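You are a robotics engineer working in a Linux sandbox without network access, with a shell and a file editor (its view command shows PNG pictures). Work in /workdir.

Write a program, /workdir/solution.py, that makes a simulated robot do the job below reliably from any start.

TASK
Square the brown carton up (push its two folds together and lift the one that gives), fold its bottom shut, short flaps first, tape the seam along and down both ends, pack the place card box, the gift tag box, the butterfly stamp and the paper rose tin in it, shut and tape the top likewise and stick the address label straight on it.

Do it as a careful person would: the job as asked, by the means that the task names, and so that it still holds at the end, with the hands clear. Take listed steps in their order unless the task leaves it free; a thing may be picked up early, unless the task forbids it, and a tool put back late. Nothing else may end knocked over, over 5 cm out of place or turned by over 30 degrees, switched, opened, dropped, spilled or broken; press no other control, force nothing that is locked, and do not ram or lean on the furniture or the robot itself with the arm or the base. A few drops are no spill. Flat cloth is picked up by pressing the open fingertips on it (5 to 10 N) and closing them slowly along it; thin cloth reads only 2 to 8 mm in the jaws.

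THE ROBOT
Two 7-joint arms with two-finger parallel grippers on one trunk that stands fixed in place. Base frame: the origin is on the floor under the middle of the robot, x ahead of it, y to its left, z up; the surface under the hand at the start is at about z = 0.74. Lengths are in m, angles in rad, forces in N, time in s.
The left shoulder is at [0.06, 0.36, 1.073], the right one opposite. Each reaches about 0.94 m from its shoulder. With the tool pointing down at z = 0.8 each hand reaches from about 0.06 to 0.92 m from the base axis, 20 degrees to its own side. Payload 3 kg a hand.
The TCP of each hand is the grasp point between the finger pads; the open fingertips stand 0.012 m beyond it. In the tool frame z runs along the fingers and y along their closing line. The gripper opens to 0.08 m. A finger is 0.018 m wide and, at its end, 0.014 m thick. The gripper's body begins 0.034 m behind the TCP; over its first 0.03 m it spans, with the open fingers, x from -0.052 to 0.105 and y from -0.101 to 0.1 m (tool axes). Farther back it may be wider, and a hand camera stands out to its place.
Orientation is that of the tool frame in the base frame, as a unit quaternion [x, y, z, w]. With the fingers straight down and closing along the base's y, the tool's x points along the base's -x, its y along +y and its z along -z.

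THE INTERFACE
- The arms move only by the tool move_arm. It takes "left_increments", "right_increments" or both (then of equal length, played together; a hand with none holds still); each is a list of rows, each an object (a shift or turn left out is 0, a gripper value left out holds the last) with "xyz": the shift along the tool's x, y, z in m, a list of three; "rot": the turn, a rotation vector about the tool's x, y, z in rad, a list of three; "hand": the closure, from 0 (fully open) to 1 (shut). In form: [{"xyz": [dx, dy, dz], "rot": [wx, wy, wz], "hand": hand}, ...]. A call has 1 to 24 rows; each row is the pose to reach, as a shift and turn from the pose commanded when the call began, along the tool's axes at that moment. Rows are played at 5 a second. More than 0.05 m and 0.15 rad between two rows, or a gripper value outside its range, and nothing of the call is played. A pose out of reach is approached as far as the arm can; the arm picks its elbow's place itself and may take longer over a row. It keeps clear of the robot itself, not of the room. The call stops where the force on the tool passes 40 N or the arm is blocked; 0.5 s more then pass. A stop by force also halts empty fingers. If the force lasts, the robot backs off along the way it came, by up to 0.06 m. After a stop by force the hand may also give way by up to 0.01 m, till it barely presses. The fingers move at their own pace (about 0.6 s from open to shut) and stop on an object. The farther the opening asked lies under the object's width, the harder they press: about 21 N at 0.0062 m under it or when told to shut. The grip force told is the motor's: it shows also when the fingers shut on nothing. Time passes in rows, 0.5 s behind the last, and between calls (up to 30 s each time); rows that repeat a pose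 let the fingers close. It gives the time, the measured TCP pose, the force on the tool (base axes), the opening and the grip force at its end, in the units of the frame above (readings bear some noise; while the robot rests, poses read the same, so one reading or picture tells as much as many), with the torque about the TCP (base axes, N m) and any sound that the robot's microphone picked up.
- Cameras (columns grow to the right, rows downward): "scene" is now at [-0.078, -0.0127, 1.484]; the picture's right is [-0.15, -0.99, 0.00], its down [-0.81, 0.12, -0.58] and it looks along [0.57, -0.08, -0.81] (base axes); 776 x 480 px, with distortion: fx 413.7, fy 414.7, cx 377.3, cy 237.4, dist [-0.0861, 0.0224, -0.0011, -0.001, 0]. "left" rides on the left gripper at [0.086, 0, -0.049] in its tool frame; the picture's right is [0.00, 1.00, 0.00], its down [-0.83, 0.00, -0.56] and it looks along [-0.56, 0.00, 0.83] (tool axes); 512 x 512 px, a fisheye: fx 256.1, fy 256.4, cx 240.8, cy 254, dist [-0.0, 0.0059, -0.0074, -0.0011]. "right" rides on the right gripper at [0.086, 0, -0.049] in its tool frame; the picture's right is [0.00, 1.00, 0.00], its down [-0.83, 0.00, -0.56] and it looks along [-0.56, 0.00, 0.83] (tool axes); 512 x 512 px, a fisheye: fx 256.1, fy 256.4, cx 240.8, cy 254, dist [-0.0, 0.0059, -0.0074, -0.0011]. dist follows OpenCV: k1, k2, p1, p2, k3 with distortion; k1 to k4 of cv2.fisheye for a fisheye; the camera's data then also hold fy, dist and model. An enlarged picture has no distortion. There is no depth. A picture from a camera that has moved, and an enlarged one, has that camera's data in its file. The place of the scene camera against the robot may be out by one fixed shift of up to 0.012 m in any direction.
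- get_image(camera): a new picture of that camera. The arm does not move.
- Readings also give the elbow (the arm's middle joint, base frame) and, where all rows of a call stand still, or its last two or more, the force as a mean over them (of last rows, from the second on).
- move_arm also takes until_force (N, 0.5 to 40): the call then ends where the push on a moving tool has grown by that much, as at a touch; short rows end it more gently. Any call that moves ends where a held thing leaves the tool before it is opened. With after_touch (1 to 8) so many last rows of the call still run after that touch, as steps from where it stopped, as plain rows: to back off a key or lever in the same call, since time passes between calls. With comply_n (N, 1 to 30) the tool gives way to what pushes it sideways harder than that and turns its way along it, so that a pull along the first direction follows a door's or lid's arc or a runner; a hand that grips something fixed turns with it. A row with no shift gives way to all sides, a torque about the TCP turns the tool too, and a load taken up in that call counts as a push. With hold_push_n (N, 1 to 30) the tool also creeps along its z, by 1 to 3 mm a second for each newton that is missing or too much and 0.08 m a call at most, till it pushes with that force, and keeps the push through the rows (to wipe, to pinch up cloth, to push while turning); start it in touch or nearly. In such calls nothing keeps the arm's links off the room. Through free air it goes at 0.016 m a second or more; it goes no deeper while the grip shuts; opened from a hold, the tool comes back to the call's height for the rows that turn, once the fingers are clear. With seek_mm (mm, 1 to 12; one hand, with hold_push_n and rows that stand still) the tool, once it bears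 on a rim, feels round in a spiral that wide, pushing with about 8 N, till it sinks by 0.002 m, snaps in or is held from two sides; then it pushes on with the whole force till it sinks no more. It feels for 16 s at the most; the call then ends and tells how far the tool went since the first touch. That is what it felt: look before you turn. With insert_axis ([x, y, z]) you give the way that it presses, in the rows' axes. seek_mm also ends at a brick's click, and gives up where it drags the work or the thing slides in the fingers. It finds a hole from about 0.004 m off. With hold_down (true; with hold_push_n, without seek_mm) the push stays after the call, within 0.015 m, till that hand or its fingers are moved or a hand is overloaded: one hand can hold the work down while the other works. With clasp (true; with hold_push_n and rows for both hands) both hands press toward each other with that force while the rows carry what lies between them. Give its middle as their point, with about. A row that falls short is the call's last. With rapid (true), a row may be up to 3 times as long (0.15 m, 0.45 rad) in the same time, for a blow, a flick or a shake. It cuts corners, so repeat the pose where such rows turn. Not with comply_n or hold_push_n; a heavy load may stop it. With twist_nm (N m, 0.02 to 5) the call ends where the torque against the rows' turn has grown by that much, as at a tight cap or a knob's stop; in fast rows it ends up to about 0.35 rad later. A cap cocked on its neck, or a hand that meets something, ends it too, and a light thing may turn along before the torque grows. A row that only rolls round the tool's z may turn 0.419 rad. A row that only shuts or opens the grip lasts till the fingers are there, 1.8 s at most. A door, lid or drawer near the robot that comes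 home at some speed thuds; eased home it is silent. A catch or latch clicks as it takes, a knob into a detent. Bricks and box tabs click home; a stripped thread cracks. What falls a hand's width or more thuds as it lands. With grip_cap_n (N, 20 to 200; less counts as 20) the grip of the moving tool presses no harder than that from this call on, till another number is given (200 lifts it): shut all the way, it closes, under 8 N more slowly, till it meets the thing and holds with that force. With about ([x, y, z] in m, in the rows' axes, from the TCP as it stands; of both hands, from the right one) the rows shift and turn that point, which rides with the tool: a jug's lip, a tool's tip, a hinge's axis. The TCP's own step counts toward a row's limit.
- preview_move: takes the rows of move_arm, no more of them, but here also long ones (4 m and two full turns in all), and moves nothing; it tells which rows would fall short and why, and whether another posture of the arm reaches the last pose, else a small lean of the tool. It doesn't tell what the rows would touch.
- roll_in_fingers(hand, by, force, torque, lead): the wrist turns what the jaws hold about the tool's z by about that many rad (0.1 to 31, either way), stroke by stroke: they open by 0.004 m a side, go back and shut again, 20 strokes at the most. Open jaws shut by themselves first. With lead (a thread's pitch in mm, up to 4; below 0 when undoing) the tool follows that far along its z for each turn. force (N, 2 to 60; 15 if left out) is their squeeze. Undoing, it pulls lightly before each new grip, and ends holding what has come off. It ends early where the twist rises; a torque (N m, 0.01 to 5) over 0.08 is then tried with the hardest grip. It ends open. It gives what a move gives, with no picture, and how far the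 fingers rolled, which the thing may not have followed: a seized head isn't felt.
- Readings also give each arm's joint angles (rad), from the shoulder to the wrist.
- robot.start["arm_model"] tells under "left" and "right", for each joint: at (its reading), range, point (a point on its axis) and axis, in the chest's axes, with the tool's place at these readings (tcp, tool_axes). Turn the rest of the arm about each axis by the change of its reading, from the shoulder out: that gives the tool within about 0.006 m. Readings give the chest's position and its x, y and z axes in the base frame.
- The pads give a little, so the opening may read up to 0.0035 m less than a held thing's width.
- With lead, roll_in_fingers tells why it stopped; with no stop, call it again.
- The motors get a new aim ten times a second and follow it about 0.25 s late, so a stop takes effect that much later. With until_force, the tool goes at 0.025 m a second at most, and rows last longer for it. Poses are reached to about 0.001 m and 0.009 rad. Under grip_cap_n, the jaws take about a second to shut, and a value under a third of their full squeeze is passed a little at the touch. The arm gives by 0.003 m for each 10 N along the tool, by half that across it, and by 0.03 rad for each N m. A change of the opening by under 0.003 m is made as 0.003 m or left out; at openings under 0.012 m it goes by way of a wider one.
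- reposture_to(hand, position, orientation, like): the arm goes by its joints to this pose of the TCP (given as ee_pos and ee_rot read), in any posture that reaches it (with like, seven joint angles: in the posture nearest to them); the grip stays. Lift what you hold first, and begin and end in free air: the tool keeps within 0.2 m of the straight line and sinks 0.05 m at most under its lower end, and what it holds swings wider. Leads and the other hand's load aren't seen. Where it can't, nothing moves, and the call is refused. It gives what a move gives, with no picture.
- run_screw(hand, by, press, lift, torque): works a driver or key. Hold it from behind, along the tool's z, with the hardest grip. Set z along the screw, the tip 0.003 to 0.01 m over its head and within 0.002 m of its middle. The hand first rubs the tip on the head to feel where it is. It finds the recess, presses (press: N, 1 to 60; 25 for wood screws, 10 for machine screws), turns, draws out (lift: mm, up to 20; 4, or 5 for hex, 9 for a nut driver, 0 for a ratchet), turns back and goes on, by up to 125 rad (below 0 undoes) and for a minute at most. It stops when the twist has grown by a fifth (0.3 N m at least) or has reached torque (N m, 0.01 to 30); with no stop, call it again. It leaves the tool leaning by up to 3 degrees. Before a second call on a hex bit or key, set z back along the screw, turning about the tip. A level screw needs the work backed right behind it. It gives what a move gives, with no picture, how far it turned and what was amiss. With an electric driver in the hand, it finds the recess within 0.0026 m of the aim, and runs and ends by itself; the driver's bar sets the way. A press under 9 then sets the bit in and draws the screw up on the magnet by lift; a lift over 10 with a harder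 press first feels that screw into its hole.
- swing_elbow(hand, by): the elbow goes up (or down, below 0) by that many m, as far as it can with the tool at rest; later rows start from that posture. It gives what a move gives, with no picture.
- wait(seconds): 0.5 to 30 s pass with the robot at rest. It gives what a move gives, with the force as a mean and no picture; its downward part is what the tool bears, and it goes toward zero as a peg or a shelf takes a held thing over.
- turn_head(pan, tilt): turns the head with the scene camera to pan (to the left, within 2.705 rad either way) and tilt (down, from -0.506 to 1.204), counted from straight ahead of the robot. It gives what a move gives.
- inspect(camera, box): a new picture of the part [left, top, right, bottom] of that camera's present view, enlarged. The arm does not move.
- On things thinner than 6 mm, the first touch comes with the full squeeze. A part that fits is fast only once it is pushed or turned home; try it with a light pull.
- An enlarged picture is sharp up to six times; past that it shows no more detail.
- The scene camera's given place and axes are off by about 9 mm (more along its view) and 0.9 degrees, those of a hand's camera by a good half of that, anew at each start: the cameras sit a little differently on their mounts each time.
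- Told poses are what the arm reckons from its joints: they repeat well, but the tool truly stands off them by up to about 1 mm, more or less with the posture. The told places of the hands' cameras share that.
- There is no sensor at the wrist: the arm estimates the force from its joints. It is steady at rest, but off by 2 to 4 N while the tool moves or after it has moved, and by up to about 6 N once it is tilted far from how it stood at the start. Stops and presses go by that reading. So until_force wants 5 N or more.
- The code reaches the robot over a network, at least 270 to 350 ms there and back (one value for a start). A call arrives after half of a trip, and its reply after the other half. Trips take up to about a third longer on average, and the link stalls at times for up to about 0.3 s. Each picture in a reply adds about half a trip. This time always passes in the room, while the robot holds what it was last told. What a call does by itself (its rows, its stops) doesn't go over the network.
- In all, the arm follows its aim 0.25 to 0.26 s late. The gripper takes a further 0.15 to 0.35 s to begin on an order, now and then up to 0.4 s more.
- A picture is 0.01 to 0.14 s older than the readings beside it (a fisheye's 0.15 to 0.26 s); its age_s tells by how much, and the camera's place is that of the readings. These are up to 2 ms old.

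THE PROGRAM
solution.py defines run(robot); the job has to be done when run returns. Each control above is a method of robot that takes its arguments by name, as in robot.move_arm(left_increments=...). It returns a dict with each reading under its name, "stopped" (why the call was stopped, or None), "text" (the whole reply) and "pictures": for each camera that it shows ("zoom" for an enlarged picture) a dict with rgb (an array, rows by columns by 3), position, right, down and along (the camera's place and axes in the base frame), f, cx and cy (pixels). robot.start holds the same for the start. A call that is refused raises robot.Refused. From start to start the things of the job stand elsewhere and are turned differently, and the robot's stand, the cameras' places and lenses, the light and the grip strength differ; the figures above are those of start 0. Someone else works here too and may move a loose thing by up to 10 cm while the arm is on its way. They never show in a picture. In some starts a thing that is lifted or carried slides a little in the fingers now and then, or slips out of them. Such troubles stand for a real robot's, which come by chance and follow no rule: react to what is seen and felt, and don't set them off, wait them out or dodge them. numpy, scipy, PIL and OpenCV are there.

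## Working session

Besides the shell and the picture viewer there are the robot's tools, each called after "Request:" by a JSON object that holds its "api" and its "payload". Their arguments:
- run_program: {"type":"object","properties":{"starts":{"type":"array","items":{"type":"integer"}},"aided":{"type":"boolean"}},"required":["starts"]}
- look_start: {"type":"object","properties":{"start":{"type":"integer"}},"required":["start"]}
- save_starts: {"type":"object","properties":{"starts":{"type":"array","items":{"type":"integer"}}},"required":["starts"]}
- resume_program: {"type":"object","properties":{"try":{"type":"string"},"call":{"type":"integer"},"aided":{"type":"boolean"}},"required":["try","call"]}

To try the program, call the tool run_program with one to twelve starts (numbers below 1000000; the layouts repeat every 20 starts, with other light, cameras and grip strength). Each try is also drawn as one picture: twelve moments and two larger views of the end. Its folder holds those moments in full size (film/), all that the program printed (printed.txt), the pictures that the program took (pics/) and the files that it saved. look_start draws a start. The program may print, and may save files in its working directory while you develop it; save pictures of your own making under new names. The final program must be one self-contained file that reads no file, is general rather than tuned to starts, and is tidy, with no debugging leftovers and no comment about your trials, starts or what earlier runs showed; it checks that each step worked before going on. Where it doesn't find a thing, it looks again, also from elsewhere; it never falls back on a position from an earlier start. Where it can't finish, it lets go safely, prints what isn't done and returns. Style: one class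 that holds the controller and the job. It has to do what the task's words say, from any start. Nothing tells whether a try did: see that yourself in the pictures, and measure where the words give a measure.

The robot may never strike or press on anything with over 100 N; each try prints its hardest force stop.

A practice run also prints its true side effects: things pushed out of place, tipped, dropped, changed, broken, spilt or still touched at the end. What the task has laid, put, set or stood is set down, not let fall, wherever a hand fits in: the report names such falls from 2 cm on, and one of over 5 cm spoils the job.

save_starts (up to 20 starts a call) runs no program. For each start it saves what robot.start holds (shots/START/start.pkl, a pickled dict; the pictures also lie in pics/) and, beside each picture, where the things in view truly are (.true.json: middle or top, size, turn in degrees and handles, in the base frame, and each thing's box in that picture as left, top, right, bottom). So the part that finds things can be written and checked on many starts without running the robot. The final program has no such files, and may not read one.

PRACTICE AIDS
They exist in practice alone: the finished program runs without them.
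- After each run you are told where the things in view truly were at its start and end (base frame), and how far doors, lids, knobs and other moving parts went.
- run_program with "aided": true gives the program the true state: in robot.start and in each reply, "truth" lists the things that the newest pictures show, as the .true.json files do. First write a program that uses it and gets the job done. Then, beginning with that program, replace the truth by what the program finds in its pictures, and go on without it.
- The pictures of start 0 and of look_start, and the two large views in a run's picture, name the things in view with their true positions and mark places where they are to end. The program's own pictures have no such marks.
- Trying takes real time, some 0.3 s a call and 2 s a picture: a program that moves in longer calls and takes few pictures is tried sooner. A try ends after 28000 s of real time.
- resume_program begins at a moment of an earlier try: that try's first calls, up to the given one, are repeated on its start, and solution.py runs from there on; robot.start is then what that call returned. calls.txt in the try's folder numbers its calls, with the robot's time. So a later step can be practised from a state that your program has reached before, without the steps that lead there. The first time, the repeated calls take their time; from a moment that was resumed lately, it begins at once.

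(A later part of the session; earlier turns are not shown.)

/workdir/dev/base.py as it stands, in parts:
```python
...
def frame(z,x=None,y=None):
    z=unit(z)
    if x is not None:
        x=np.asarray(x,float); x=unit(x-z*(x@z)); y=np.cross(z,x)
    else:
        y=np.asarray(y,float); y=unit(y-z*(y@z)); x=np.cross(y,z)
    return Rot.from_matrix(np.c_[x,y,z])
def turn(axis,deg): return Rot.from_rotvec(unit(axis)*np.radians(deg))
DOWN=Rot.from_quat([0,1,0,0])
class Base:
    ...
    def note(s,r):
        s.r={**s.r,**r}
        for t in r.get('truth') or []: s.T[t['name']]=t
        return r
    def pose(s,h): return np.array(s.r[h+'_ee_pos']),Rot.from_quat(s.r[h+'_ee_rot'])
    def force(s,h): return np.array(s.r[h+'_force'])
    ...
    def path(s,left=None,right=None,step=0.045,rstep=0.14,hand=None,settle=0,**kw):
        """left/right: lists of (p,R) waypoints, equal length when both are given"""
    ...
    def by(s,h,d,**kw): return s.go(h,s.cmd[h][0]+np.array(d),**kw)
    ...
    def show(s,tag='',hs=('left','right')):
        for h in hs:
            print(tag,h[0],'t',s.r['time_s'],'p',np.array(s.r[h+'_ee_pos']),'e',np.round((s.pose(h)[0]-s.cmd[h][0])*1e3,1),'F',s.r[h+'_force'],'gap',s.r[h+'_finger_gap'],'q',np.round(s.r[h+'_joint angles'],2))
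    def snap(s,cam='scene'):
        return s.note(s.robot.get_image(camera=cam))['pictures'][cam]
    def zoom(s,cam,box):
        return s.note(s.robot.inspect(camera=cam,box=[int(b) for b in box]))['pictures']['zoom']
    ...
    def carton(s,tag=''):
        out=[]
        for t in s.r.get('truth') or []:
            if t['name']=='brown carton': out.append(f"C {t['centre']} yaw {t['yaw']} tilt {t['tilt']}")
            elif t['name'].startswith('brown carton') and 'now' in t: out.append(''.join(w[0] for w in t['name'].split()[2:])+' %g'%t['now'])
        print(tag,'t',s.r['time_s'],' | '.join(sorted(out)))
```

Request:
{"api": "run_program", "payload": {"starts": [7], "aided": true}}

```text
start 7: the program ran to its end; ended at 50 s after 25 calls; force stops 0; side effects: none; picture: runs/016_start7/film.png
truly, at the start (base frame, m): brown carton middle [0.51, 0.07, 0.742], turned -90.0 degrees; place card box middle [0.523, 0.368, 0.762], turned 101.0 degrees; brown carton inside top [0.465, 0.07, 0.818], turned -90.0 degrees; gift tag box middle [0.502, 0.46, 0.76], turned 101.0 degrees; butterfly stamp middle [0.653, 0.393, 0.759], turned 106.0 degrees; paper rose tin middle [0.635, 0.486, 0.762], turned 101.0 degrees; address label middle [0.544, -0.435, 0.815], turned -90.0 degrees; carton leaflet middle [0.83, -0.02, 0.873], turned -90.0 degrees; brown carton back top flap middle [0.599, -0.08, 0.751], turned to 0.0 degrees (shut 90.0, open 0.0); brown carton back wall middle [0.51, -0.08, 0.751], turned to 178.0 degrees (shut 90.0, open 0.0); red parcel tape gun middle [0.53, -0.29, 0.769], turned 0.0 degrees; order board middle [0.575, 0.426, 0.743], turned 101.0 degrees; brown carton front top flap middle [0.599, 0.07, 0.742],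 turned to 0.0 degrees (shut 90.0, open 0.0); brown carton back bottom flap middle [0.421, -0.08, 0.751], turned to 0.0 degrees (shut 90.0, open 0.0); brown carton left top flap middle [0.595, 0.105, 0.748], turned to 0.0 degrees (shut 90.0, open 0.0); brown carton left bottom flap middle [0.425, 0.105, 0.748], turned to 0.0 degrees (shut 90.0, open 0.0)
truly, at the end (base frame, m): brown carton middle [0.506, 0.186, 0.742], turned -88.0 degrees; place card box middle [0.523, 0.368, 0.762], turned 101.0 degrees; brown carton inside top [0.461, 0.184, 0.818], turned -88.0 degrees; gift tag box middle [0.502, 0.46, 0.76], turned 101.0 degrees; butterfly stamp middle [0.653, 0.393, 0.759], turned 106.0 degrees; paper rose tin middle [0.635, 0.486, 0.762], turned 101.0 degrees; address label middle [0.544, -0.435, 0.815], turned -90.0 degrees; brown carton left wall middle [0.504, 0.234, 0.786], turned to 33.0 degrees (shut 90.0, open 0.0); brown carton left top flap middle [0.589, 0.236, 0.786], turned to 0.1 degrees (shut 90.0, open 0.0); brown carton left bottom flap middle [0.42, 0.231, 0.786], turned to 0.1 degrees (shut 90.0, open 0.0); brown carton front top flap middle [0.595, 0.188, 0.742], turned to 0.0 degrees (shut 90.0, open 0.0); order board middle [0.575, 0.426, 0.743], turned 101.0 degrees; brown carton back wall middle [0.51, 0.06, 0.827], turned to 147.0 degrees (shut 90.0, open 0.0); brown carton front bottom flap middle [0.417, 0.183, 0.742], turned to 0.0 degrees (shut 90.0, open 0.0); brown carton right wall middle [0.511, 0.012, 0.783], turned to 33.0 degrees (shut 90.0, open 0.0); brown carton back top flap middle [0.598, 0.063, 0.827], turned to 0.0 degrees (shut 90.0, open 0.0)
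truly, parts that move: brown carton back top flap turns from 90 (shut) to 0 (open) degrees: 0 at the start, 0 to 0 on the way, 0 at the end; brown carton back wall turns from 90 (shut) to 0 (open) degrees: 178 at the start, 76 to 178 on the way, 147 at the end; brown carton front top flap turns from 90 (shut) to 0 (open) degrees: 0 at the start, 0 to 0.1 on the way, 0 at the end; brown carton back bottom flap turns from 90 (shut) to 0 (open) degrees: 0 at the start, 0 to 0 on the way, 0 at the end; brown carton left top flap turns from 90 (shut) to 0 (open) degrees: 0 at the start, 0 to 0.1 on the way, 0.1 at the end; brown carton left bottom flap turns from 90 (shut) to 0 (open) degrees: 0 at the start, 0 to 0.1 on the way, 0.1 at the end; brown carton left wall turns from 90 (shut) to 0 (open) degrees: 2 at the start, 2 to 104 on the way, 33 at the end; brown carton front bottom flap turns from 90 (shut) to 0 (open) degrees: 0 at the start, 0 to 0.1 on the way, 0 at the end
 R [-0.6 -9.4 10.4] eR [ 2.4 -4.5  4.5] t 18.1 C [0.512, 0.037, 0.758] yaw -90.0 tilt 9 | bbf 0 | btf 0 | bw 115.7 | fbf 0.1 | ftf 0.1 | lbf 0 | ltf 0 | lw 64.3
62 L [ 3.4 12.6 -1.2] R [-0.2 -4.8  9.2] eR [ 1.3 -2.1  3.1] t 19.7 C [0.511, 0.017, 0.766] yaw -90.0 tilt 13 | bbf 0 | btf 0 | bw 98.6 | fbf 0.1 | ftf 0.1 | lbf 0 | ltf 0 | lw 81.4
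75 L [ 2.8  3.9 -2.9] R [-0.9 -0.4  2.2] eR [ 0.5 -0.6  0.5] t 21.1 C [0.511, 0.014, 0.768] yaw -90.0 tilt 14 | bbf 0 | btf 0 | bw 87 | fbf 0.1 | ftf 0.1 | lbf 0 | ltf 0 | lw 93
90 L [ 0.2 -0.3 -2.8] R [ 0.9 -0.3  2. ] eR [-0.1  0.   0.5] t 23.0 C [0.51, 0.025, 0.767] yaw -90.0 tilt 13 | bbf 0 | btf 0 | bw 76 | fbf 0.1 | ftf 0.1 | lbf 0 | ltf 0 | lw 104
left off L [ 2.6 -3.1 -1.1] R [0.9 1.1 1.1] eR [0.1 0.2 0.2] t 25.4 C [0.511, 0.164, 0.742] yaw -90.0 tilt 0 | bbf 0 | btf 0 | bw 140 | lbf 0.1 | ltf 0.1 | lw 40 | rbf 0
105 L [ 3.1 -2.9 -0.6] R [0.1 0.1 0.5] eR [ 0.   0.3 -0.2] t 27.3 C [0.511, 0.164, 0.742] yaw -90.0 tilt 0 | bbf 0 | btf 0 | bw 140 | fbf 0 | lbf 0.1 | ltf 0.1 | lw 40 | rbf 0
120 L [ 2.6 -1.9 -1.3] R [-0.5  1.1  0.6] eR [0.7 0.4 0. ] t 29.1 C [0.511, 0.164, 0.742] yaw -90.0 tilt 0 | bbf 0 | btf 0 | bw 140 | fbf 0 | ftf 0 | lbf 0.1 | ltf 0.1 | lw 40 | rbf 0
135 L [ 3.1 -1.9 -1.1] R [-0.2  0.5  1.2] eR [ 1.   0.5 -0.1] t 30.9 C [0.511, 0.164, 0.742] yaw -90.0 tilt 0 | bbf 0 | btf 0 | bw 140 | fbf 0 | ftf 0 | lbf 0.1 | ltf 0.1 | lw 40 | rbf 0
145 L [ 3.1 -2.  -1. ] R [0.  0.7 0.7] eR [ 0.6  0.1 -0.3] t 32.3 C [0.506, 0.186, 0.742] yaw -88.0 tilt 0 | bbf 0 | btf 0 | bw 147 | fbf 0 | ftf 0 | lbf 0.1 | ltf 0.1 | lw 33 | rbf 0
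130 L [ 3.9 -2.4 -2. ] R [-1.1  1.  -0.1] eR [ 0.3 -0.1 -0. ] t 34.6 C [0.506, 0.186, 0.742] yaw -88.0 tilt 0 | bbf 0 | btf 0 | bw 147 | fbf 0 | ftf 0 | lbf 0.1 | ltf 0.1 | lw 33 | rbf 0
115 L [ 4.6 -2.2 -0.5] R [-1.1  1.4  0.8] eR [ 0.5  0.2 -0.4] t 36.4 C [0.506, 0.186, 0.742] yaw -88.0 tilt 0 | bbf 0 | btf 0 | bw 147 | fbf 0 | ftf 0 | lbf 0.1 | ltf 0.1 | lw 33 | rbf 0
100 L [ 4.4 -2.1 -0.6] R [-1.4  1.   0.6] eR [-0.1  0.2  0.4] t 38.2 C [0.506, 0.186, 0.742] yaw -88.0 tilt 0 | bbf 0 | btf 0 | bw 147 | ftf 0 | lbf 0.1 | ltf 0.1 | lw 33 | rbf 0
85 L [ 4.3 -2.  -0.1] R [-0.8  1.5  0.8] eR [ 0.   0.5 -0.2] t 40.0 C [0.506, 0.186, 0.742] yaw -88.0 tilt 0 | bbf 0 | btf 0 | bw 147 | ftf 0 | lbf 0.1 | ltf 0.1 | lw 33 | rbf 0
wait L [ 4.7 -2.3 -0.6] R [0.  0.4 0.6] eR [ 0.4  0.1 -0. ] t 49.0 C [0.506, 0.186, 0.742] yaw -88.0 tilt 0 | btf 0 | bw 147 | fbf 0 | ftf 0 | lbf 0.1 | ltf 0.1 | lw 33
```

```bash
cd /workdir && d=$(ls -d runs/* | tail -1); head -9 $d/printed.txt | cut -c1-200; tail -3 $d/calls.txt
```

```text
push L [-1.3 25.9  0.2] R [  0.  -24.2   1.2] eR [ 0.4 -9.8 -0.8] t 10.1 C [0.51, 0.07, 0.742] yaw -90.0 tilt 0 | bbf 0 | btf 0 | bw 178 | fbf 0 | ftf 0 | lbf 0 | ltf 0 | lw 2
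30 L [ 0.4  7.6 -1.6] R [-0.5 -7.7  2.4] eR [ 0.5 -2.3  0.2] t 14.5 C [0.51, 0.07, 0.742] yaw -90.0 tilt 0 | bbf 0 | btf 0 | bw 150.2 | fbf 0 | ftf 0 | lbf 0 | ltf 0 | lw 29.8
38 L [-0.5 16.8 -0.4] R [ -2.9 -14.    8.6] eR [ 1.9 -6.1  3.2] t 16.7 C [0.511, 0.061, 0.751] yaw -90.0 tilt 5 | bbf 0 | btf 0 | bw 134.6 | fbf 0.1 | ftf 0.1 | lbf 0 | ltf 0 | lw 45.5
50 L [ 0.5 18.6  0. ] R [-0.6 -9.4 10.4] eR [ 2.4 -4.5  4.5] t 18.1 C [0.512, 0.037, 0.758] yaw -90.0 tilt 9 | bbf 0 | btf 0 | bw 115.7 | fbf 0.1 | ftf 0.1 | lbf 0 | ltf 0 | lw 64.3
62 L [ 3.4 12.6 -1.2] R [-0.2 -4.8  9.2] eR [ 1.3 -2.1  3.1] t 19.7 C [0.511, 0.017, 0.766] yaw -90.0 tilt 13 | bbf 0 | btf 0 | bw 98.6 | fbf 0.1 | ftf 0.1 | lbf 0 | ltf 0 | lw 81.4
75 L [ 2.8  3.9 -2.9] R [-0.9 -0.4  2.2] eR [ 0.5 -0.6  0.5] t 21.1 C [0.511, 0.014, 0.768] yaw -90.0 tilt 14 | bbf 0 | btf 0 | bw 87 | fbf 0.1 | ftf 0.1 | lbf 0 | ltf 0 | lw 93
90 L [ 0.2 -0.3 -2.8] R [ 0.9 -0.3  2. ] eR [-0.1  0.   0.5] t 23.0 C [0.51, 0.025, 0.767] yaw -90.0 tilt 13 | bbf 0 | btf 0 | bw 76 | fbf 0.1 | ftf 0.1 | lbf 0 | ltf 0 | lw 104
left off L [ 2.6 -3.1 -1.1] R [0.9 1.1 1.1] eR [0.1 0.2 0.2] t 25.4 C [0.511, 0.164, 0.742] yaw -90.0 tilt 0 | bbf 0 | btf 0 | bw 140 | lbf 0.1 | ltf 0.1 | lw 40 | rbf 0
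105 L [ 3.1 -2.9 -0.6] R [0.1 0.1 0.5] eR [ 0.   0.3 -0.2] t 27.3 C [0.511, 0.164, 0.742] yaw -90.0 tilt 0 | bbf 0 | btf 0 | bw 140 | fbf 0 | lbf 0.1 | ltf 0.1 | lw 40 | rbf 0
23 43.1 s move_arm
24 49.0 s wait
25 49.2 s get_image
```

```bash
cd /workdir && cat > dev/e8.py <<'EOF'
def square(s):
    c=s.T['brown carton']; a=np.radians(c['yaw']); u=-np.array([np.cos(a),np.sin(a),0]); v=np.cross(u,Z)
    O=np.array(c['centre']); O[2]=0.743
    E=np.array([0.0088,0,0.0123]); F=np.array([0,0,0.0123])
    def L(y,z,t=8,e=E):
        Rl=turn(v,-t)*frame(-Z,x=-u); return (O+u*y+Z*z-Rl.apply(e),Rl)
    def R(y,z,t=8,e=E):
        Rr=turn(v,t)*frame(-Z,x=u); return (O+u*y+Z*z-Rr.apply(e),Rr)
    def rep(tag): print(tag,'L',s.force('left'),'R',s.force('right'),'eR',np.round((s.pose('right')[0]-s.cmd['right'][0])*1e3,1),end=''); s.carton()
    s.path(left=[(O+u*0.23+Z*0.26,L(0,0)[1]),L(0.12,0.06)],right=[(O-u*0.37+Z*0.3,DOWN),R(-0.268,0.16)],hand={'left':0.4,'right':0.4})
    s.path(left=[L(0.118,0)],right=[R(-0.268,0.0055)],step=0.02)
    s.snap()
    def arc(a,d=0,t=8,out=0,sh=0,dz=0):
        A=np.radians(a); return R(-0.11-(0.15+out)*np.cos(A)+d+sh,(0.15+out)*np.sin(A)+dz,t)
    def lf(psi,t,sh=0,out=0,dz=0):
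        A=np.radians(psi); return L(-0.11+sh+(0.22+out)*np.cos(A),(0.22+out)*np.sin(A)+dz,t)
    s.path(left=[L(0.10,0)],right=[R(-0.25,0.0055)],step=0.005); rep('push')
    s.path(left=[L(0.11-d,0) for d in (0.01,0.007,0.004,0.002)],right=[arc(a,d) for a,d in ((6,0.01),(12,0.007),(20,0.004),(30,0.002))],step=0.005); rep(30)
    for A,psi,tl,tr,sh in ((40,3,30,20,-0.01),(52,6,48,19,-0.025),(65,8,58,12,-0.04),(78,9,63,6,-0.05),(92,9,65,0,-0.05)):
        s.path(left=[lf(psi,tl,sh,-0.001)],right=[arc(A,0,tr,-0.002,sh)],step=0.01); rep(A)
    s.snap()
    p,Rl=s.cmd['left']
    s.path(left=[(p+u*0.02+Z*0.002,Rl)],step=0.003); rep('left off')
    s.path(left=[(p+u*0.04+Z*0.04,Rl),(p+u*0.15+Z*0.2,Rl)]); rep('left off')
    for a in (105,120,135,145):
        s.path(right=[arc(a-7,0,-3,-0.002,sh),arc(a,0,-3,-0.002,sh)],step=0.01); rep(a)
    s.snap()
    for a in (130,115,100,85):
        s.path(right=[arc(a+7,0,0,0.000,sh),arc(a,0,0,0.001+(130-a)*1e-4,sh)],step=0.01); rep(a)
    s.by('right',[0,0,0.02],step=0.005)
    s.by('right',[0,-0.05,0.1])
    s.note(robot_.wait(seconds=5)); rep('wait')
    s.snap()
def run(robot):
    global robot_; robot_=robot
    s=Base(robot); square(s)
EOF
cat dev/base.py dev/e8.py > solution.py
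```

```text
(no output)
```

Request:
{"api": "run_program", "payload": {"starts": [7], "aided": true}}

```text
start 7: the program ran to its end; ended at 50 s after 26 calls; force stops 1, the hardest at 52 N; side effects: none; picture: runs/017_start7/film.png
truly, at the start (base frame, m): brown carton middle [0.51, 0.07, 0.742], turned -90.0 degrees; place card box middle [0.523, 0.368, 0.762], turned 101.0 degrees; brown carton inside top [0.465, 0.07, 0.818], turned -90.0 degrees; gift tag box middle [0.502, 0.46, 0.76], turned 101.0 degrees; butterfly stamp middle [0.653, 0.393, 0.759], turned 106.0 degrees; paper rose tin middle [0.635, 0.486, 0.762], turned 101.0 degrees; address label middle [0.544, -0.435, 0.815], turned -90.0 degrees; carton leaflet middle [0.83, -0.02, 0.873], turned -90.0 degrees; brown carton back top flap middle [0.599, -0.08, 0.751], turned to 0.0 degrees (shut 90.0, open 0.0); brown carton back wall middle [0.51, -0.08, 0.751], turned to 178.0 degrees (shut 90.0, open 0.0); red parcel tape gun middle [0.53, -0.29, 0.769], turned 0.0 degrees; order board middle [0.575, 0.426, 0.743], turned 101.0 degrees; brown carton front top flap middle [0.599, 0.07, 0.742], turned to 0.0 degrees (shut 90.0, open 0.0); brown carton back bottom flap middle [0.421, -0.08, 0.751], turned to 0.0 degrees (shut 90.0, open 0.0); brown carton left top flap middle [0.595, 0.105, 0.748], turned to 0.0 degrees (shut 90.0, open 0.0); brown carton left bottom flap middle [0.425, 0.105, 0.748], turned to 0.0 degrees (shut 90.0, open 0.0)
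truly, at the end (base frame, m): brown carton middle [0.508, 0.017, 0.742], turned -90.0 degrees; place card box middle [0.523, 0.368, 0.762], turned 101.0 degrees; brown carton inside top [0.464, 0.017, 0.818], turned -90.0 degrees; gift tag box middle [0.502, 0.46, 0.76], turned 101.0 degrees; butterfly stamp middle [0.653, 0.393, 0.759], turned 106.0 degrees; paper rose tin middle [0.635, 0.486, 0.762], turned 101.0 degrees; address label middle [0.544, -0.435, 0.815], turned -90.0 degrees; brown carton back wall middle [0.508, 0.007, 0.895], turned to 93.6 degrees (shut 90.0, open 0.0); brown carton right wall middle [0.509, -0.1, 0.818], turned to 86.4 degrees (shut 90.0, open 0.0); brown carton left wall middle [0.508, 0.124, 0.819], turned to 86.4 degrees (shut 90.0, open 0.0); brown carton back top flap middle [0.597, 0.008, 0.895], turned to 0.1 degrees (shut 90.0, open 0.0); brown carton back bottom flap middle [0.42, 0.007, 0.895], turned to 0.1 degrees (shut 90.0, open 0.0); brown carton right top flap middle [0.594, -0.1, 0.818], turned to -0.0 degrees (shut 90.0, open 0.0); brown carton right bottom flap middle [0.424, -0.1, 0.818], turned to -0.0 degrees (shut 90.0, open 0.0); brown carton left top flap middle [0.593, 0.124, 0.819], turned to -0.0 degrees (shut 90.0, open 0.0); brown carton left bottom flap middle [0.423, 0.124, 0.819], turned to -0.0 degrees (shut 90.0, open 0.0)
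truly, parts that move: brown carton back top flap turns from 90 (shut) to 0 (open) degrees: 0 at the start, 0 to 0.1 on the way, 0.1 at the end; brown carton back wall turns from 90 (shut) to 0 (open) degrees: 178 at the start, 45 to 178 on the way, 93.6 at the end; brown carton front top flap turns from 90 (shut) to 0 (open) degrees: 0 at the start, 0 to 0.1 on the way, 0.1 at the end; brown carton back bottom flap turns from 90 (shut) to 0 (open) degrees: 0 at the start, 0 to 0.1 on the way, 0.1 at the end; brown carton left top flap turns from 90 (shut) to 0 (open) degrees: 0 at the start, 0 to 0 on the way, -0 at the end; brown carton left bottom flap turns from 90 (shut) to 0 (open) degrees: 0 at the start, 0 to 0 on the way, -0 at the end; brown carton left wall turns from 90 (shut) to 0 (open) degrees: 2 at the start, 2 to 135 on the way, 86.4 at the end; brown carton front bottom flap turns from 90 (shut) to 0 (open) degrees: 0 at the start, 0 to 0.1 on the way, 0.1 at the end
ftf 0.1 | lbf 0 | ltf 0 | lw 86.6
92 L [-0.4  3.1 -0.2] R [ 2.2 -0.8  7.6] eR [ 1.  -0.1  2.5] t 21.8 C [0.51, 0.02, 0.76] yaw -90.0 tilt 9 | bbf 0 | btf 0 | bw 78.6 | fbf 0 | ftf 0.1 | lbf 0 | ltf 0 | lw 101.4
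left off L [ 1.6 -1.1 -1.7] R [ 0.7 -0.2  8.4] eR [0.3 0.9 2.5] t 24.5 C [0.509, 0.019, 0.742] yaw -90.0 tilt 0 | bbf 0.1 | btf 0.1 | bw 86.9 | fbf 0.1 | ftf 0 | lbf 0 | ltf 0 | lw 93.1 | rbf -0
left off L [ 1.8 -2.1 -1.2] R [ 1.6 -0.1  7.9] eR [0.1 0.8 2.5] t 26.5 C [0.509, 0.019, 0.742] yaw -90.0 tilt 0 | bbf 0.1 | btf 0.1 | bw 87 | fbf 0.1 | ftf 0.1 | lbf 0 | ltf 0 | lw 93 | rbf -0
105 L [ 1.2 -2.3 -1.8] R [0.2 0.3 8.2] eR [0.4 0.8 2.6] t 28.1 C [0.509, 0.019, 0.742] yaw -90.0 tilt 0 | bbf 0.1 | btf 0.1 | bw 74.2 | fbf 0.1 | ftf 0.1 | lbf 0 | ltf 0 | lw 105.8 | rbf -0
120 L [ 1.3 -2.  -1.4] R [1.6 1.7 7.5] eR [0.8 1.6 2.5] t 29.9 C [0.509, 0.019, 0.742] yaw -90.0 tilt 0 | bbf 0.1 | btf 0.1 | bw 59 | fbf 0.1 | ftf 0.1 | lbf 0 | ltf 0 | lw 121 | rbf -0
135 L [ 2.  -1.  -1.6] R [-0.9 -3.7 10.3] eR [ 0.7 -0.6  4.1] t 31.7 C [0.509, 0.018, 0.742] yaw -90.0 tilt 0 | bbf 0.1 | btf 0.1 | bw 45 | fbf 0.1 | ftf 0.1 | lbf 0 | ltf 0 | lw 135 | rbf -0
   STOP stopped in row 3 (right hand): the force on the tool passed its limit at 52 N (the readings are from after the stop); the commanded pose is now the measured one
145 L [ 4.  -1.8 -0.3] R [-0.1  2.   3.5] eR [0. 0. 0.] t 33.2 C [0.512, 0.032, 0.742] yaw -90.0 tilt 0 | bbf 0.1 | btf 0.1 | bw 45 | fbf 0.1 | ftf 0.1 | lbf 0 | ltf 0 | lw 135 | rbf -0
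130 L [ 2.5 -1.  -0.3] R [0.7 0.4 0.8] eR [ 0.  -1.2 -1.1] t 35.3 C [0.508, 0.016, 0.742] yaw -90.0 tilt 0 | bbf 0.1 | btf 0.1 | bw 48.1 | fbf 0.1 | ftf 0.1 | lw 131.9 | rbf -0 | rtf -0 | rw 131.9
115 L [ 2.8 -0.6  0.1] R [-0.2  0.   1.5] eR [ 0.4 -1.4 -1.3] t 37.2 C [0.508, 0.016, 0.742] yaw -90.0 tilt 0 | bbf 0.1 | btf 0.1 | bw 63.6 | fbf 0.1 | ftf 0.1 | lw 116.4 | rbf -0 | rtf -0 | rw 116.4
100 L [ 2.8 -0.8 -0.1] R [-0.9  0.6  1. ] eR [ 0.2 -0.9 -1.7] t 39.0 C [0.508, 0.017, 0.742] yaw -90.0 tilt 0 | bbf 0.1 | btf 0.1 | bw 78.8 | fbf 0.1 | ftf 0.1 | lw 101.2 | rbf -0 | rtf -0 | rw 101.2
85 L [ 2.8 -0.7  0.3] R [-0.4  1.1  0.5] eR [ 0.  -1.2 -1.8] t 40.8 C [0.508, 0.017, 0.742] yaw -90.0 tilt 0 | bbf 0.1 | btf 0.1 | bw 93.3 | ftf 0.1 | lw 86.7 | rbf -0 | rtf -0 | rw 86.7
wait L [ 2.8 -0.4  0.7] R [0.3 2.1 1.8] eR [-0.1 -1.5 -1.6] t 49.8 C [0.508, 0.017, 0.742] yaw -90.0 tilt 0 | bbf 0.1 | btf 0.1 | bw 93.6 | lbf -0 | ltf -0 | lw 86.4 | rbf -0 | rtf -0 | rw 86.4
```

```bash
cd /workdir && d=$(ls -d runs/* | tail -1); head -5 $d/printed.txt | cut -c1-200; tail -3 $d/calls.txt
```

```text
push L [-1.3 25.9  0.2] R [  0.  -24.2   1.2] eR [ 0.4 -9.8 -0.8] t 10.1 C [0.51, 0.07, 0.742] yaw -90.0 tilt 0 | bbf 0 | btf 0 | bw 178 | fbf 0 | ftf 0 | lbf 0 | ltf 0 | lw 2
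30 L [ 0.3  8.  -2.2] R [ 0.2 -6.4  1.6] eR [ 0.5 -1.8  0.3] t 14.5 C [0.51, 0.07, 0.742] yaw -90.0 tilt 0 | bbf 0 | btf 0 | bw 150.1 | fbf 0 | ftf 0 | lbf 0 | ltf 0 | lw 29.9
40 L [ 1.2  5.5 -1.6] R [ 0.1 -6.6  3.9] eR [ 0.4 -2.1  0.4] t 15.9 C [0.51, 0.06, 0.748] yaw -90.0 tilt 3 | bbf 0 | btf 0 | bw 137.7 | fbf 0 | ftf 0.1 | lbf 0 | ltf 0 | lw 42.3
52 L [ 2.   5.7 -1. ] R [ 0.1 -4.8  3.9] eR [ 0.4 -2.4  0.7] t 17.3 C [0.509, 0.045, 0.754] yaw -90.0 tilt 6 | bbf 0 | btf 0 | bw 122.6 | fbf 0 | ftf 0.1 | lbf 0 | ltf 0 | lw 57.4
65 L [ 1.3  5.1 -0.2] R [-0.1 -3.2  5.2] eR [ 0.5 -1.8  1.6] t 18.8 C [0.51, 0.03, 0.758] yaw -90.0 tilt 8 | bbf 0 | btf 0 | bw 107.4 | fbf 0 | ftf 0.1 | lbf 0 | ltf 0 | lw 72.6
24 43.9 s move_arm
25 49.8 s wait
26 50.1 s get_image
```

```bash
cd /workdir
cat > dev/e9.py <<'EOF'
E=np.array([0.0088,0,0.0123]); F=np.array([0,0,0.0123])
def run(robot):
    s=Base(robot)
    def rep(tag): print(tag,'L',s.force('left'),'R',s.force('right'),end=''); s.carton()
    u=Y; v=X; C=np.array([0.508,0.012,0.818])
    def H(side,C,roll,d):
        R=turn(u,roll)*turn(v,-side*65)*frame(-Z,x=-side*u)
        return (C+side*u*(0.113+d)-R.apply(E),R)
    def both(C,roll,d): return dict(left=[H(1,C,roll,d)],right=[H(-1,C,roll,d)])
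    s.path(**both(C+Z*0.17,0,0.06),hand=0.7); s.show()
    s.path(**both(C+Z*0.03,-35,0.03)); s.show()
    s.path(**both(C,-35,0.008),step=0.02)
    s.path(**both(C,-35,-0.003),step=0.003); rep('clasp'); s.snap()
    Ls=[];Rs=[]
    for a in range(0,91,6):
        A=np.radians(a); c=C*[1,1,0]+Z*(0.74+0.127*np.sin(A)+0.078*np.cos(A)+0.012)
        Ls.append(H(1,c,a-35,-0.003)); Rs.append(H(-1,c,a-35,-0.003))
    s.path(left=Ls,right=Rs); rep('turned'); s.show()
    C=C*[1,1,0]+Z*0.867
    s.path(**both(C,55,-0.003),step=0.004); rep('down'); s.snap()
    s.path(**both(C,55,0.02),step=0.006); rep('open')
    s.path(**both(C+Z*0.2,0,0.08)); s.snap(); rep('clear')
    for t in s.r['truth']:
        if 'carton' in t['name']: print(t)
EOF
cat dev/base.py dev/e9.py > solution.py
```

```text
(no output)
```

Request:
{"api": "resume_program", "payload": {"try": "017_start7", "call": 26, "aided": true}}

```text
start 7: the program ran to its end; ended at 69 s after 11 calls; force stops 1, the hardest at 52 N; side effects: none; picture: runs/018_start7/film.png
truly, at the start (base frame, m): brown carton middle [0.51, 0.07, 0.742], turned -90.0 degrees; place card box middle [0.523, 0.368, 0.762], turned 101.0 degrees; brown carton inside top [0.465, 0.07, 0.818], turned -90.0 degrees; gift tag box middle [0.502, 0.46, 0.76], turned 101.0 degrees; butterfly stamp middle [0.653, 0.393, 0.759], turned 106.0 degrees; paper rose tin middle [0.635, 0.486, 0.762], turned 101.0 degrees; address label middle [0.544, -0.435, 0.815], turned -90.0 degrees; carton leaflet middle [0.83, -0.02, 0.873], turned -90.0 degrees; brown carton back top flap middle [0.599, -0.08, 0.751], turned to 0.0 degrees (shut 90.0, open 0.0); brown carton back wall middle [0.51, -0.08, 0.751], turned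 to 178.0 degrees (shut 90.0, open 0.0); red parcel tape gun middle [0.53, -0.29, 0.769], turned 0.0 degrees; order board middle [0.575, 0.426, 0.743], turned 101.0 degrees; brown carton front top flap middle [0.599, 0.07, 0.742], turned to 0.0 degrees (shut 90.0, open 0.0); brown carton back bottom flap middle [0.421, -0.08, 0.751], turned to 0.0 degrees (shut 90.0, open 0.0); brown carton left top flap middle [0.595, 0.105, 0.748], turned to 0.0 degrees (shut 90.0, open 0.0); brown carton left bottom flap middle [0.425, 0.105, 0.748], turned to 0.0 degrees (shut 90.0, open 0.0)
truly, at the end (base frame, m): brown carton middle [0.5, 0.046, 0.742], turned -95.0 degrees; place card box middle [0.523, 0.368, 0.762], turned 101.0 degrees; brown carton inside top [0.455, 0.049, 0.818], turned -95.0 degrees; gift tag box middle [0.502, 0.46, 0.76], turned 101.0 degrees; butterfly stamp middle [0.653, 0.393, 0.759], turned 106.0 degrees; paper rose tin middle [0.635, 0.486, 0.762], turned 101.0 degrees; address label middle [0.544, -0.435, 0.815], turned -90.0 degrees; brown carton left wall middle [0.507, 0.138, 0.817], turned to 75.3 degrees (shut 90.0, open 0.0); brown carton back wall middle [0.497, 0.008, 0.891], turned to 104.7 degrees (shut 90.0, open 0.0); brown carton right wall middle [0.489, -0.085, 0.816], turned to 75.3 degrees (shut 90.0, open 0.0); brown carton left bottom flap middle [0.422, 0.145, 0.817], turned to 0.0 degrees (shut 90.0, open 0.0); brown carton back top flap middle [0.585, 0.001, 0.891], turned to 0.1 degrees (shut 90.0, open 0.0); brown carton left top flap middle [0.592, 0.131, 0.817], turned to 0.0 degrees (shut 90.0, open 0.0); brown carton right top flap middle [0.574, -0.091, 0.816], turned to -0.0 degrees (shut 90.0, open 0.0); brown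 carton back bottom flap middle [0.408, 0.015, 0.891], turned to 0.1 degrees (shut 90.0, open 0.0); brown carton right bottom flap middle [0.404, -0.078, 0.816], turned to -0.0 degrees (shut 90.0, open 0.0)
truly, parts that move: brown carton back top flap turns from 90 (shut) to 0 (open) degrees: 0 at the start, 0 to 0.1 on the way, 0.1 at the end; brown carton back wall turns from 90 (shut) to 0 (open) degrees: 178 at the start, 45 to 178 on the way, 104.7 at the end; brown carton front top flap turns from 90 (shut) to 0 (open) degrees: 0 at the start, 0 to 0.1 on the way, 0.1 at the end; brown carton back bottom flap turns from 90 (shut) to 0 (open) degrees: 0 at the start, 0 to 0.1 on the way, 0.1 at the end; brown carton left top flap turns from 90 (shut) to 0 (open) degrees: 0 at the start, 0 to 0 on the way, 0 at the end; brown carton left bottom flap turns from 90 (shut) to 0 (open) degrees: 0 at the start, 0 to 0 on the way, 0 at the end; brown carton left wall turns from 90 (shut) to 0 (open) degrees: 2 at the start, 2 to 135 on the way, 75.3 at the end; brown carton front bottom flap turns from 90 (shut) to 0 (open) degrees: 0 at the start, 0 to 0.1 on the way, 0.1 at the end
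-1.5 -0.9] R [-3.3  1.3  2.5] t 65.8 C [0.5, 0.046, 0.742] yaw -95.0 tilt 0 | bbf 0.1 | btf 0.1 | bw 104.7 | lbf 0 | ltf 0 | lw 75.3 | rbf -0 | rtf -0 | rw 75.3
clear L [ 0.4 -0.4 -0.4] R [-3.2  0.9 -0.3] t 68.1 C [0.5, 0.046, 0.742] yaw -95.0 tilt 0 | bbf 0.1 | btf 0.1 | bw 104.7 | lbf 0 | ltf 0 | lw 75.3 | rbf -0 | rtf -0 | rw 75.3
{'name': 'brown carton', 'centre': [0.5, 0.046, 0.742], 'size': [0.22, 0.101, 0.004], 'yaw': -95.0, 'tilt': 0, 'foot_top_z': [0.74, 0.743]}
{'name': 'brown carton inside', 'top': [0.455, 0.049, 0.818], 'size': [0.208, 0.138], 'yaw': -95.0}
{'name': 'brown carton left wall', 'centre': [0.507, 0.138, 0.817], 'moves': 'turns', 'axis': [-1.0, 0.08, 0.0], 'pivot': [0.505, 0.118, 0.889], 'now': 75.3, 'shut_open': [90.0, 0.0]}
{'name': 'brown carton back wall', 'centre': [0.497, 0.008, 0.891], 'moves': 'turns', 'axis': [-1.0, 0.08, 0.0], 'pivot': [0.488, -0.102, 0.889], 'now': 104.7, 'shut_open': [90.0, 0.0]}
{'name': 'brown carton right wall', 'centre': [0.489, -0.085, 0.816], 'moves': 'turns', 'axis': [-1.0, 0.08, 0.0], 'pivot': [0.491, -0.064, 0.743], 'now': 75.3, 'shut_open': [90.0, 0.0]}
{'name': 'brown carton left bottom flap', 'centre': [0.422, 0.145, 0.817], 'handles': [[0.392, 0.141, 0.84]], 'moves': 'turns', 'axis': [-0.02, -0.25, 0.97], 'pivot': [0.46, 0.142, 0.817], 'now': 0.0, 'shut_open': [90.0, 0.0]}
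{'name': 'brown carton back top flap', 'centre': [0.585, 0.001, 0.891], 'handles': [[0.615, -0.002, 0.891]], 'moves': 'turns', 'axis': [0.08, 1.0, 0.0], 'pivot': [0.547, 0.004, 0.891], 'now': 0.1, 'shut_open': [90.0, 0.0]}
{'name': 'brown carton left top flap', 'centre': [0.592, 0.131, 0.817], 'handles': [[0.621, 0.129, 0.817]], 'moves': 'turns', 'axis': [0.02, 0.25, -0.97], 'pivot': [0.554, 0.134, 0.817], 'now': 0.0, 'shut_open': [90.0, 0.0]}
{'name': 'brown carton right top flap', 'centre': [0.574, -0.091, 0.816], 'handles': [[0.603, -0.094, 0.816]], 'moves': 'turns', 'axis': [-0.02, -0.25, 0.97], 'pivot': [0.536, -0.088, 0.816], 'now': -0.0, 'shut_open': [90.0, 0.0]}
{'name': 'brown carton back bottom flap', 'centre': [0.408, 0.015, 0.891], 'handles': [[0.375, -0.018, 0.891]], 'moves': 'turns', 'axis': [-0.08, -1.0, 0.0], 'pivot': [0.446, 0.012, 0.891], 'now': 0.1, 'shut_open': [90.0, 0.0]}
{'name': 'brown carton right bottom flap', 'centre': [0.404, -0.078, 0.816], 'handles': [[0.375, -0.069, 0.792]], 'moves': 'turns', 'axis': [0.02, 0.25, -0.97], 'pivot': [0.443, -0.081, 0.816], 'now': -0.0, 'shut_open': [90.0, 0.0]}
```

```bash
cd /workdir && d=$(ls -d runs/* | tail -1); cat $d/printed.txt | cut -c1-330; tail -3 $d/calls.txt; cp $d/film.png /tmp/film.png
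```

```text
 l t 53.0 p [0.5082 0.1995 0.9853] e [ 0.2 -0.4  0.1] F [1.3, 1.8, 1.0] gap 0.0241 q [-1.52  0.9   1.57  2.56  0.43  0.58  1.24]
 r t 53.0 p [ 0.5087 -0.1756  0.9854] e [0.7 0.3 0.2] F [-3.3, -0.3, 0.5] gap 0.0241 q [ 1.76 -0.24 -1.66  2.47  1.2   1.    0.77]
 l t 54.9 p [0.5098 0.1699 0.8459] e [0.2 0.  0.2] F [1.9, 1.5, -1.5] gap 0.0241 q [-1.31  1.38  1.19  2.61  0.18 -0.    0.49]
 r t 54.9 p [ 0.5103 -0.1448  0.8457] e [ 0.7  1.1 -0. ] F [-2.5, -0.5, -0.9] gap 0.0241 q [ 2.18 -0.83 -2.02  2.44  1.57  0.47 -0.45]
clasp L [3.7 9.6 0.8] R [-2.9 -8.3 -1. ] t 57.7 C [0.51, 0.016, 0.743] yaw -88.0 tilt 1 | bbf 0.1 | bw 93.3 | ftf 0.1 | lbf -0 | ltf -0 | lw 86.7 | rbf -0 | rtf -0 | rw 86.7
turned L [ 6.4  6.  13.1] R [-6.3 -6.9  1.3] t 62.2 C [0.5, 0.045, 0.752] yaw -95.0 tilt 5 | bbf 0.1 | btf 0.1 | bw 109.5 | lbf -0 | ltf -0 | lw 70.5 | rbf -0 | rtf -0 | rw 70.5
 l t 62.2 p [0.5083 0.1408 0.8805] e [2.6 3.9 3.1] F [6.4, 6.0, 13.1] gap 0.0227 q [-0.95  0.94  1.06  2.23  0.56  0.94  1.83]
 r t 62.2 p [ 0.5061 -0.1154  0.8778] e [ 0.4 -2.5  0.4] F [-6.3, -6.9, 1.3] gap 0.0241 q [ 2.47 -0.73 -2.3   2.19  0.87  1.08  1.66]
down L [ 3.7  9.6 18.3] R [ -6.1 -11.4   2.1] t 63.7 C [0.5, 0.045, 0.746] yaw -94.0 tilt 2 | bbf 0.1 | btf 0.1 | bw 107.2 | lbf 0 | ltf 0 | lw 72.9 | rbf -0 | rtf -0 | rw 72.9
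open L [ 4.1 -1.5 -0.9] R [-3.3  1.3  2.5] t 65.8 C [0.5, 0.046, 0.742] yaw -95.0 tilt 0 | bbf 0.1 | btf 0.1 | bw 104.7 | lbf 0 | ltf 0 | lw 75.3 | rbf -0 | rtf -0 | rw 75.3
clear L [ 0.4 -0.4 -0.4] R [-3.2  0.9 -0.3] t 68.1 C [0.5, 0.046, 0.742] yaw -95.0 tilt 0 | bbf 0.1 | btf 0.1 | bw 104.7 | lbf 0 | ltf 0 | lw 75.3 | rbf -0 | rtf -0 | rw 75.3
{'name': 'brown carton', 'centre': [0.5, 0.046, 0.742], 'size': [0.22, 0.101, 0.004], 'yaw': -95.0, 'tilt': 0, 'foot_top_z': [0.74, 0.743]}
{'name': 'brown carton inside', 'top': [0.455, 0.049, 0.818], 'size': [0.208, 0.138], 'yaw': -95.0}
{'name': 'brown carton left wall', 'centre': [0.507, 0.138, 0.817], 'moves': 'turns', 'axis': [-1.0, 0.08, 0.0], 'pivot': [0.505, 0.118, 0.889], 'now': 75.3, 'shut_open': [90.0, 0.0]}
{'name': 'brown carton back wall', 'centre': [0.497, 0.008, 0.891], 'moves': 'turns', 'axis': [-1.0, 0.08, 0.0], 'pivot': [0.488, -0.102, 0.889], 'now': 104.7, 'shut_open': [90.0, 0.0]}
{'name': 'brown carton right wall', 'centre': [0.489, -0.085, 0.816], 'moves': 'turns', 'axis': [-1.0, 0.08, 0.0], 'pivot': [0.491, -0.064, 0.743], 'now': 75.3, 'shut_open': [90.0, 0.0]}
{'name': 'brown carton left bottom flap', 'centre': [0.422, 0.145, 0.817], 'handles': [[0.392, 0.141, 0.84]], 'moves': 'turns', 'axis': [-0.02, -0.25, 0.97], 'pivot': [0.46, 0.142, 0.817], 'now': 0.0, 'shut_open': [90.0, 0.0]}
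{'name': 'brown carton back top flap', 'centre': [0.585, 0.001, 0.891], 'handles': [[0.615, -0.002, 0.891]], 'moves': 'turns', 'axis': [0.08, 1.0, 0.0], 'pivot': [0.547, 0.004, 0.891], 'now': 0.1, 'shut_open': [90.0, 0.0]}
{'name': 'brown carton left top flap', 'centre': [0.592, 0.131, 0.817], 'handles': [[0.621, 0.129, 0.817]], 'moves': 'turns', 'axis': [0.02, 0.25, -0.97], 'pivot': [0.554, 0.134, 0.817], 'now': 0.0, 'shut_open': [90.0, 0.0]}
{'name': 'brown carton right top flap', 'centre': [0.574, -0.091, 0.816], 'handles': [[0.603, -0.094, 0.816]], 'moves': 'turns', 'axis': [-0.02, -0.25, 0.97], 'pivot': [0.536, -0.088, 0.816], 'now': -0.0, 'shut_open': [90.0, 0.0]}
{'name': 'brown carton back bottom flap', 'centre': [0.408, 0.015, 0.891], 'handles': [[0.375, -0.018, 0.891]], 'moves': 'turns', 'axis': [-0.08, -1.0, 0.0], 'pivot': [0.446, 0.012, 0.891], 'now': 0.1, 'shut_open': [90.0, 0.0]}
{'name': 'brown carton right bottom flap', 'centre': [0.404, -0.078, 0.816], 'handles': [[0.375, -0.069, 0.792]], 'moves': 'turns', 'axis': [0.02, 0.25, -0.97], 'pivot': [0.443, -0.081, 0.816], 'now': -0.0, 'shut_open': [90.0, 0.0]}
35 65.8 s move_arm
36 68.1 s move_arm
37 68.4 s get_image
```

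View /tmp/film.png

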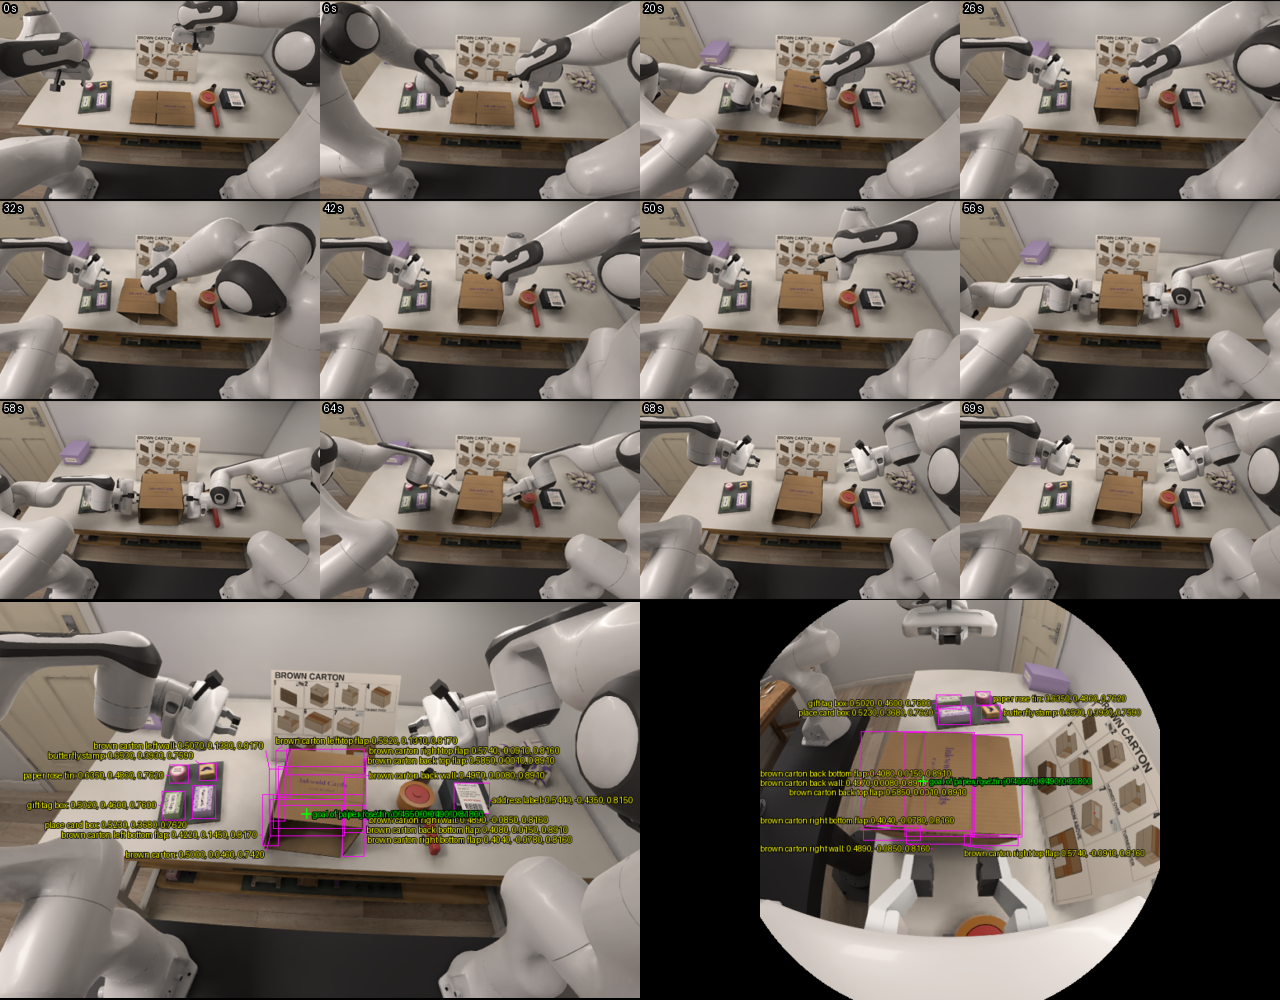

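```bash
cd /workdir && cat > dev/e9.py <<'EOF'
E=np.array([0.0088,0,0.0123]); F=np.array([0,0,0.0123])
def run(robot):
    s=Base(robot)
    def rep(tag): print(tag,'L',s.force('left'),'R',s.force('right'),end=''); s.carton()
    u=Y; v=X; C=np.array([0.508,0.012,0.818])
    def H(side,C,roll,d):
        R=turn(u,roll)*turn(v,-side*65)*frame(-Z,x=-side*u)
        return (C+side*u*(0.113+d)-R.apply(E),R)
    def both(C,roll,d): return dict(left=[H(1,C,roll,d)],right=[H(-1,C,roll,d)])
    s.path(**both(C+Z*0.17,0,0.06),hand=0.4)
    s.path(**both(C+Z*0.03,0,0.03))
    s.path(**both(C,0,0.008),step=0.02)
    s.path(**both(C,0,-0.003),step=0.003); rep('clasp'); s.zoom('scene',[300,200,500,330])
    for dz in (0.01,0.03,0.06):
        s.path(**both(C+Z*dz,0,-0.003),step=0.01); rep(dz)
    C=C+Z*0.085
    s.path(**both(C,0,-0.003),step=0.01); 
    for a in (10,20,40,60):
        s.path(**both(C,a,-0.003),rstep=0.08); rep(a)
    s.zoom('scene',[300,170,500,300])
EOF
cat dev/base.py dev/e9.py > solution.py
```

```text
(no output)
```

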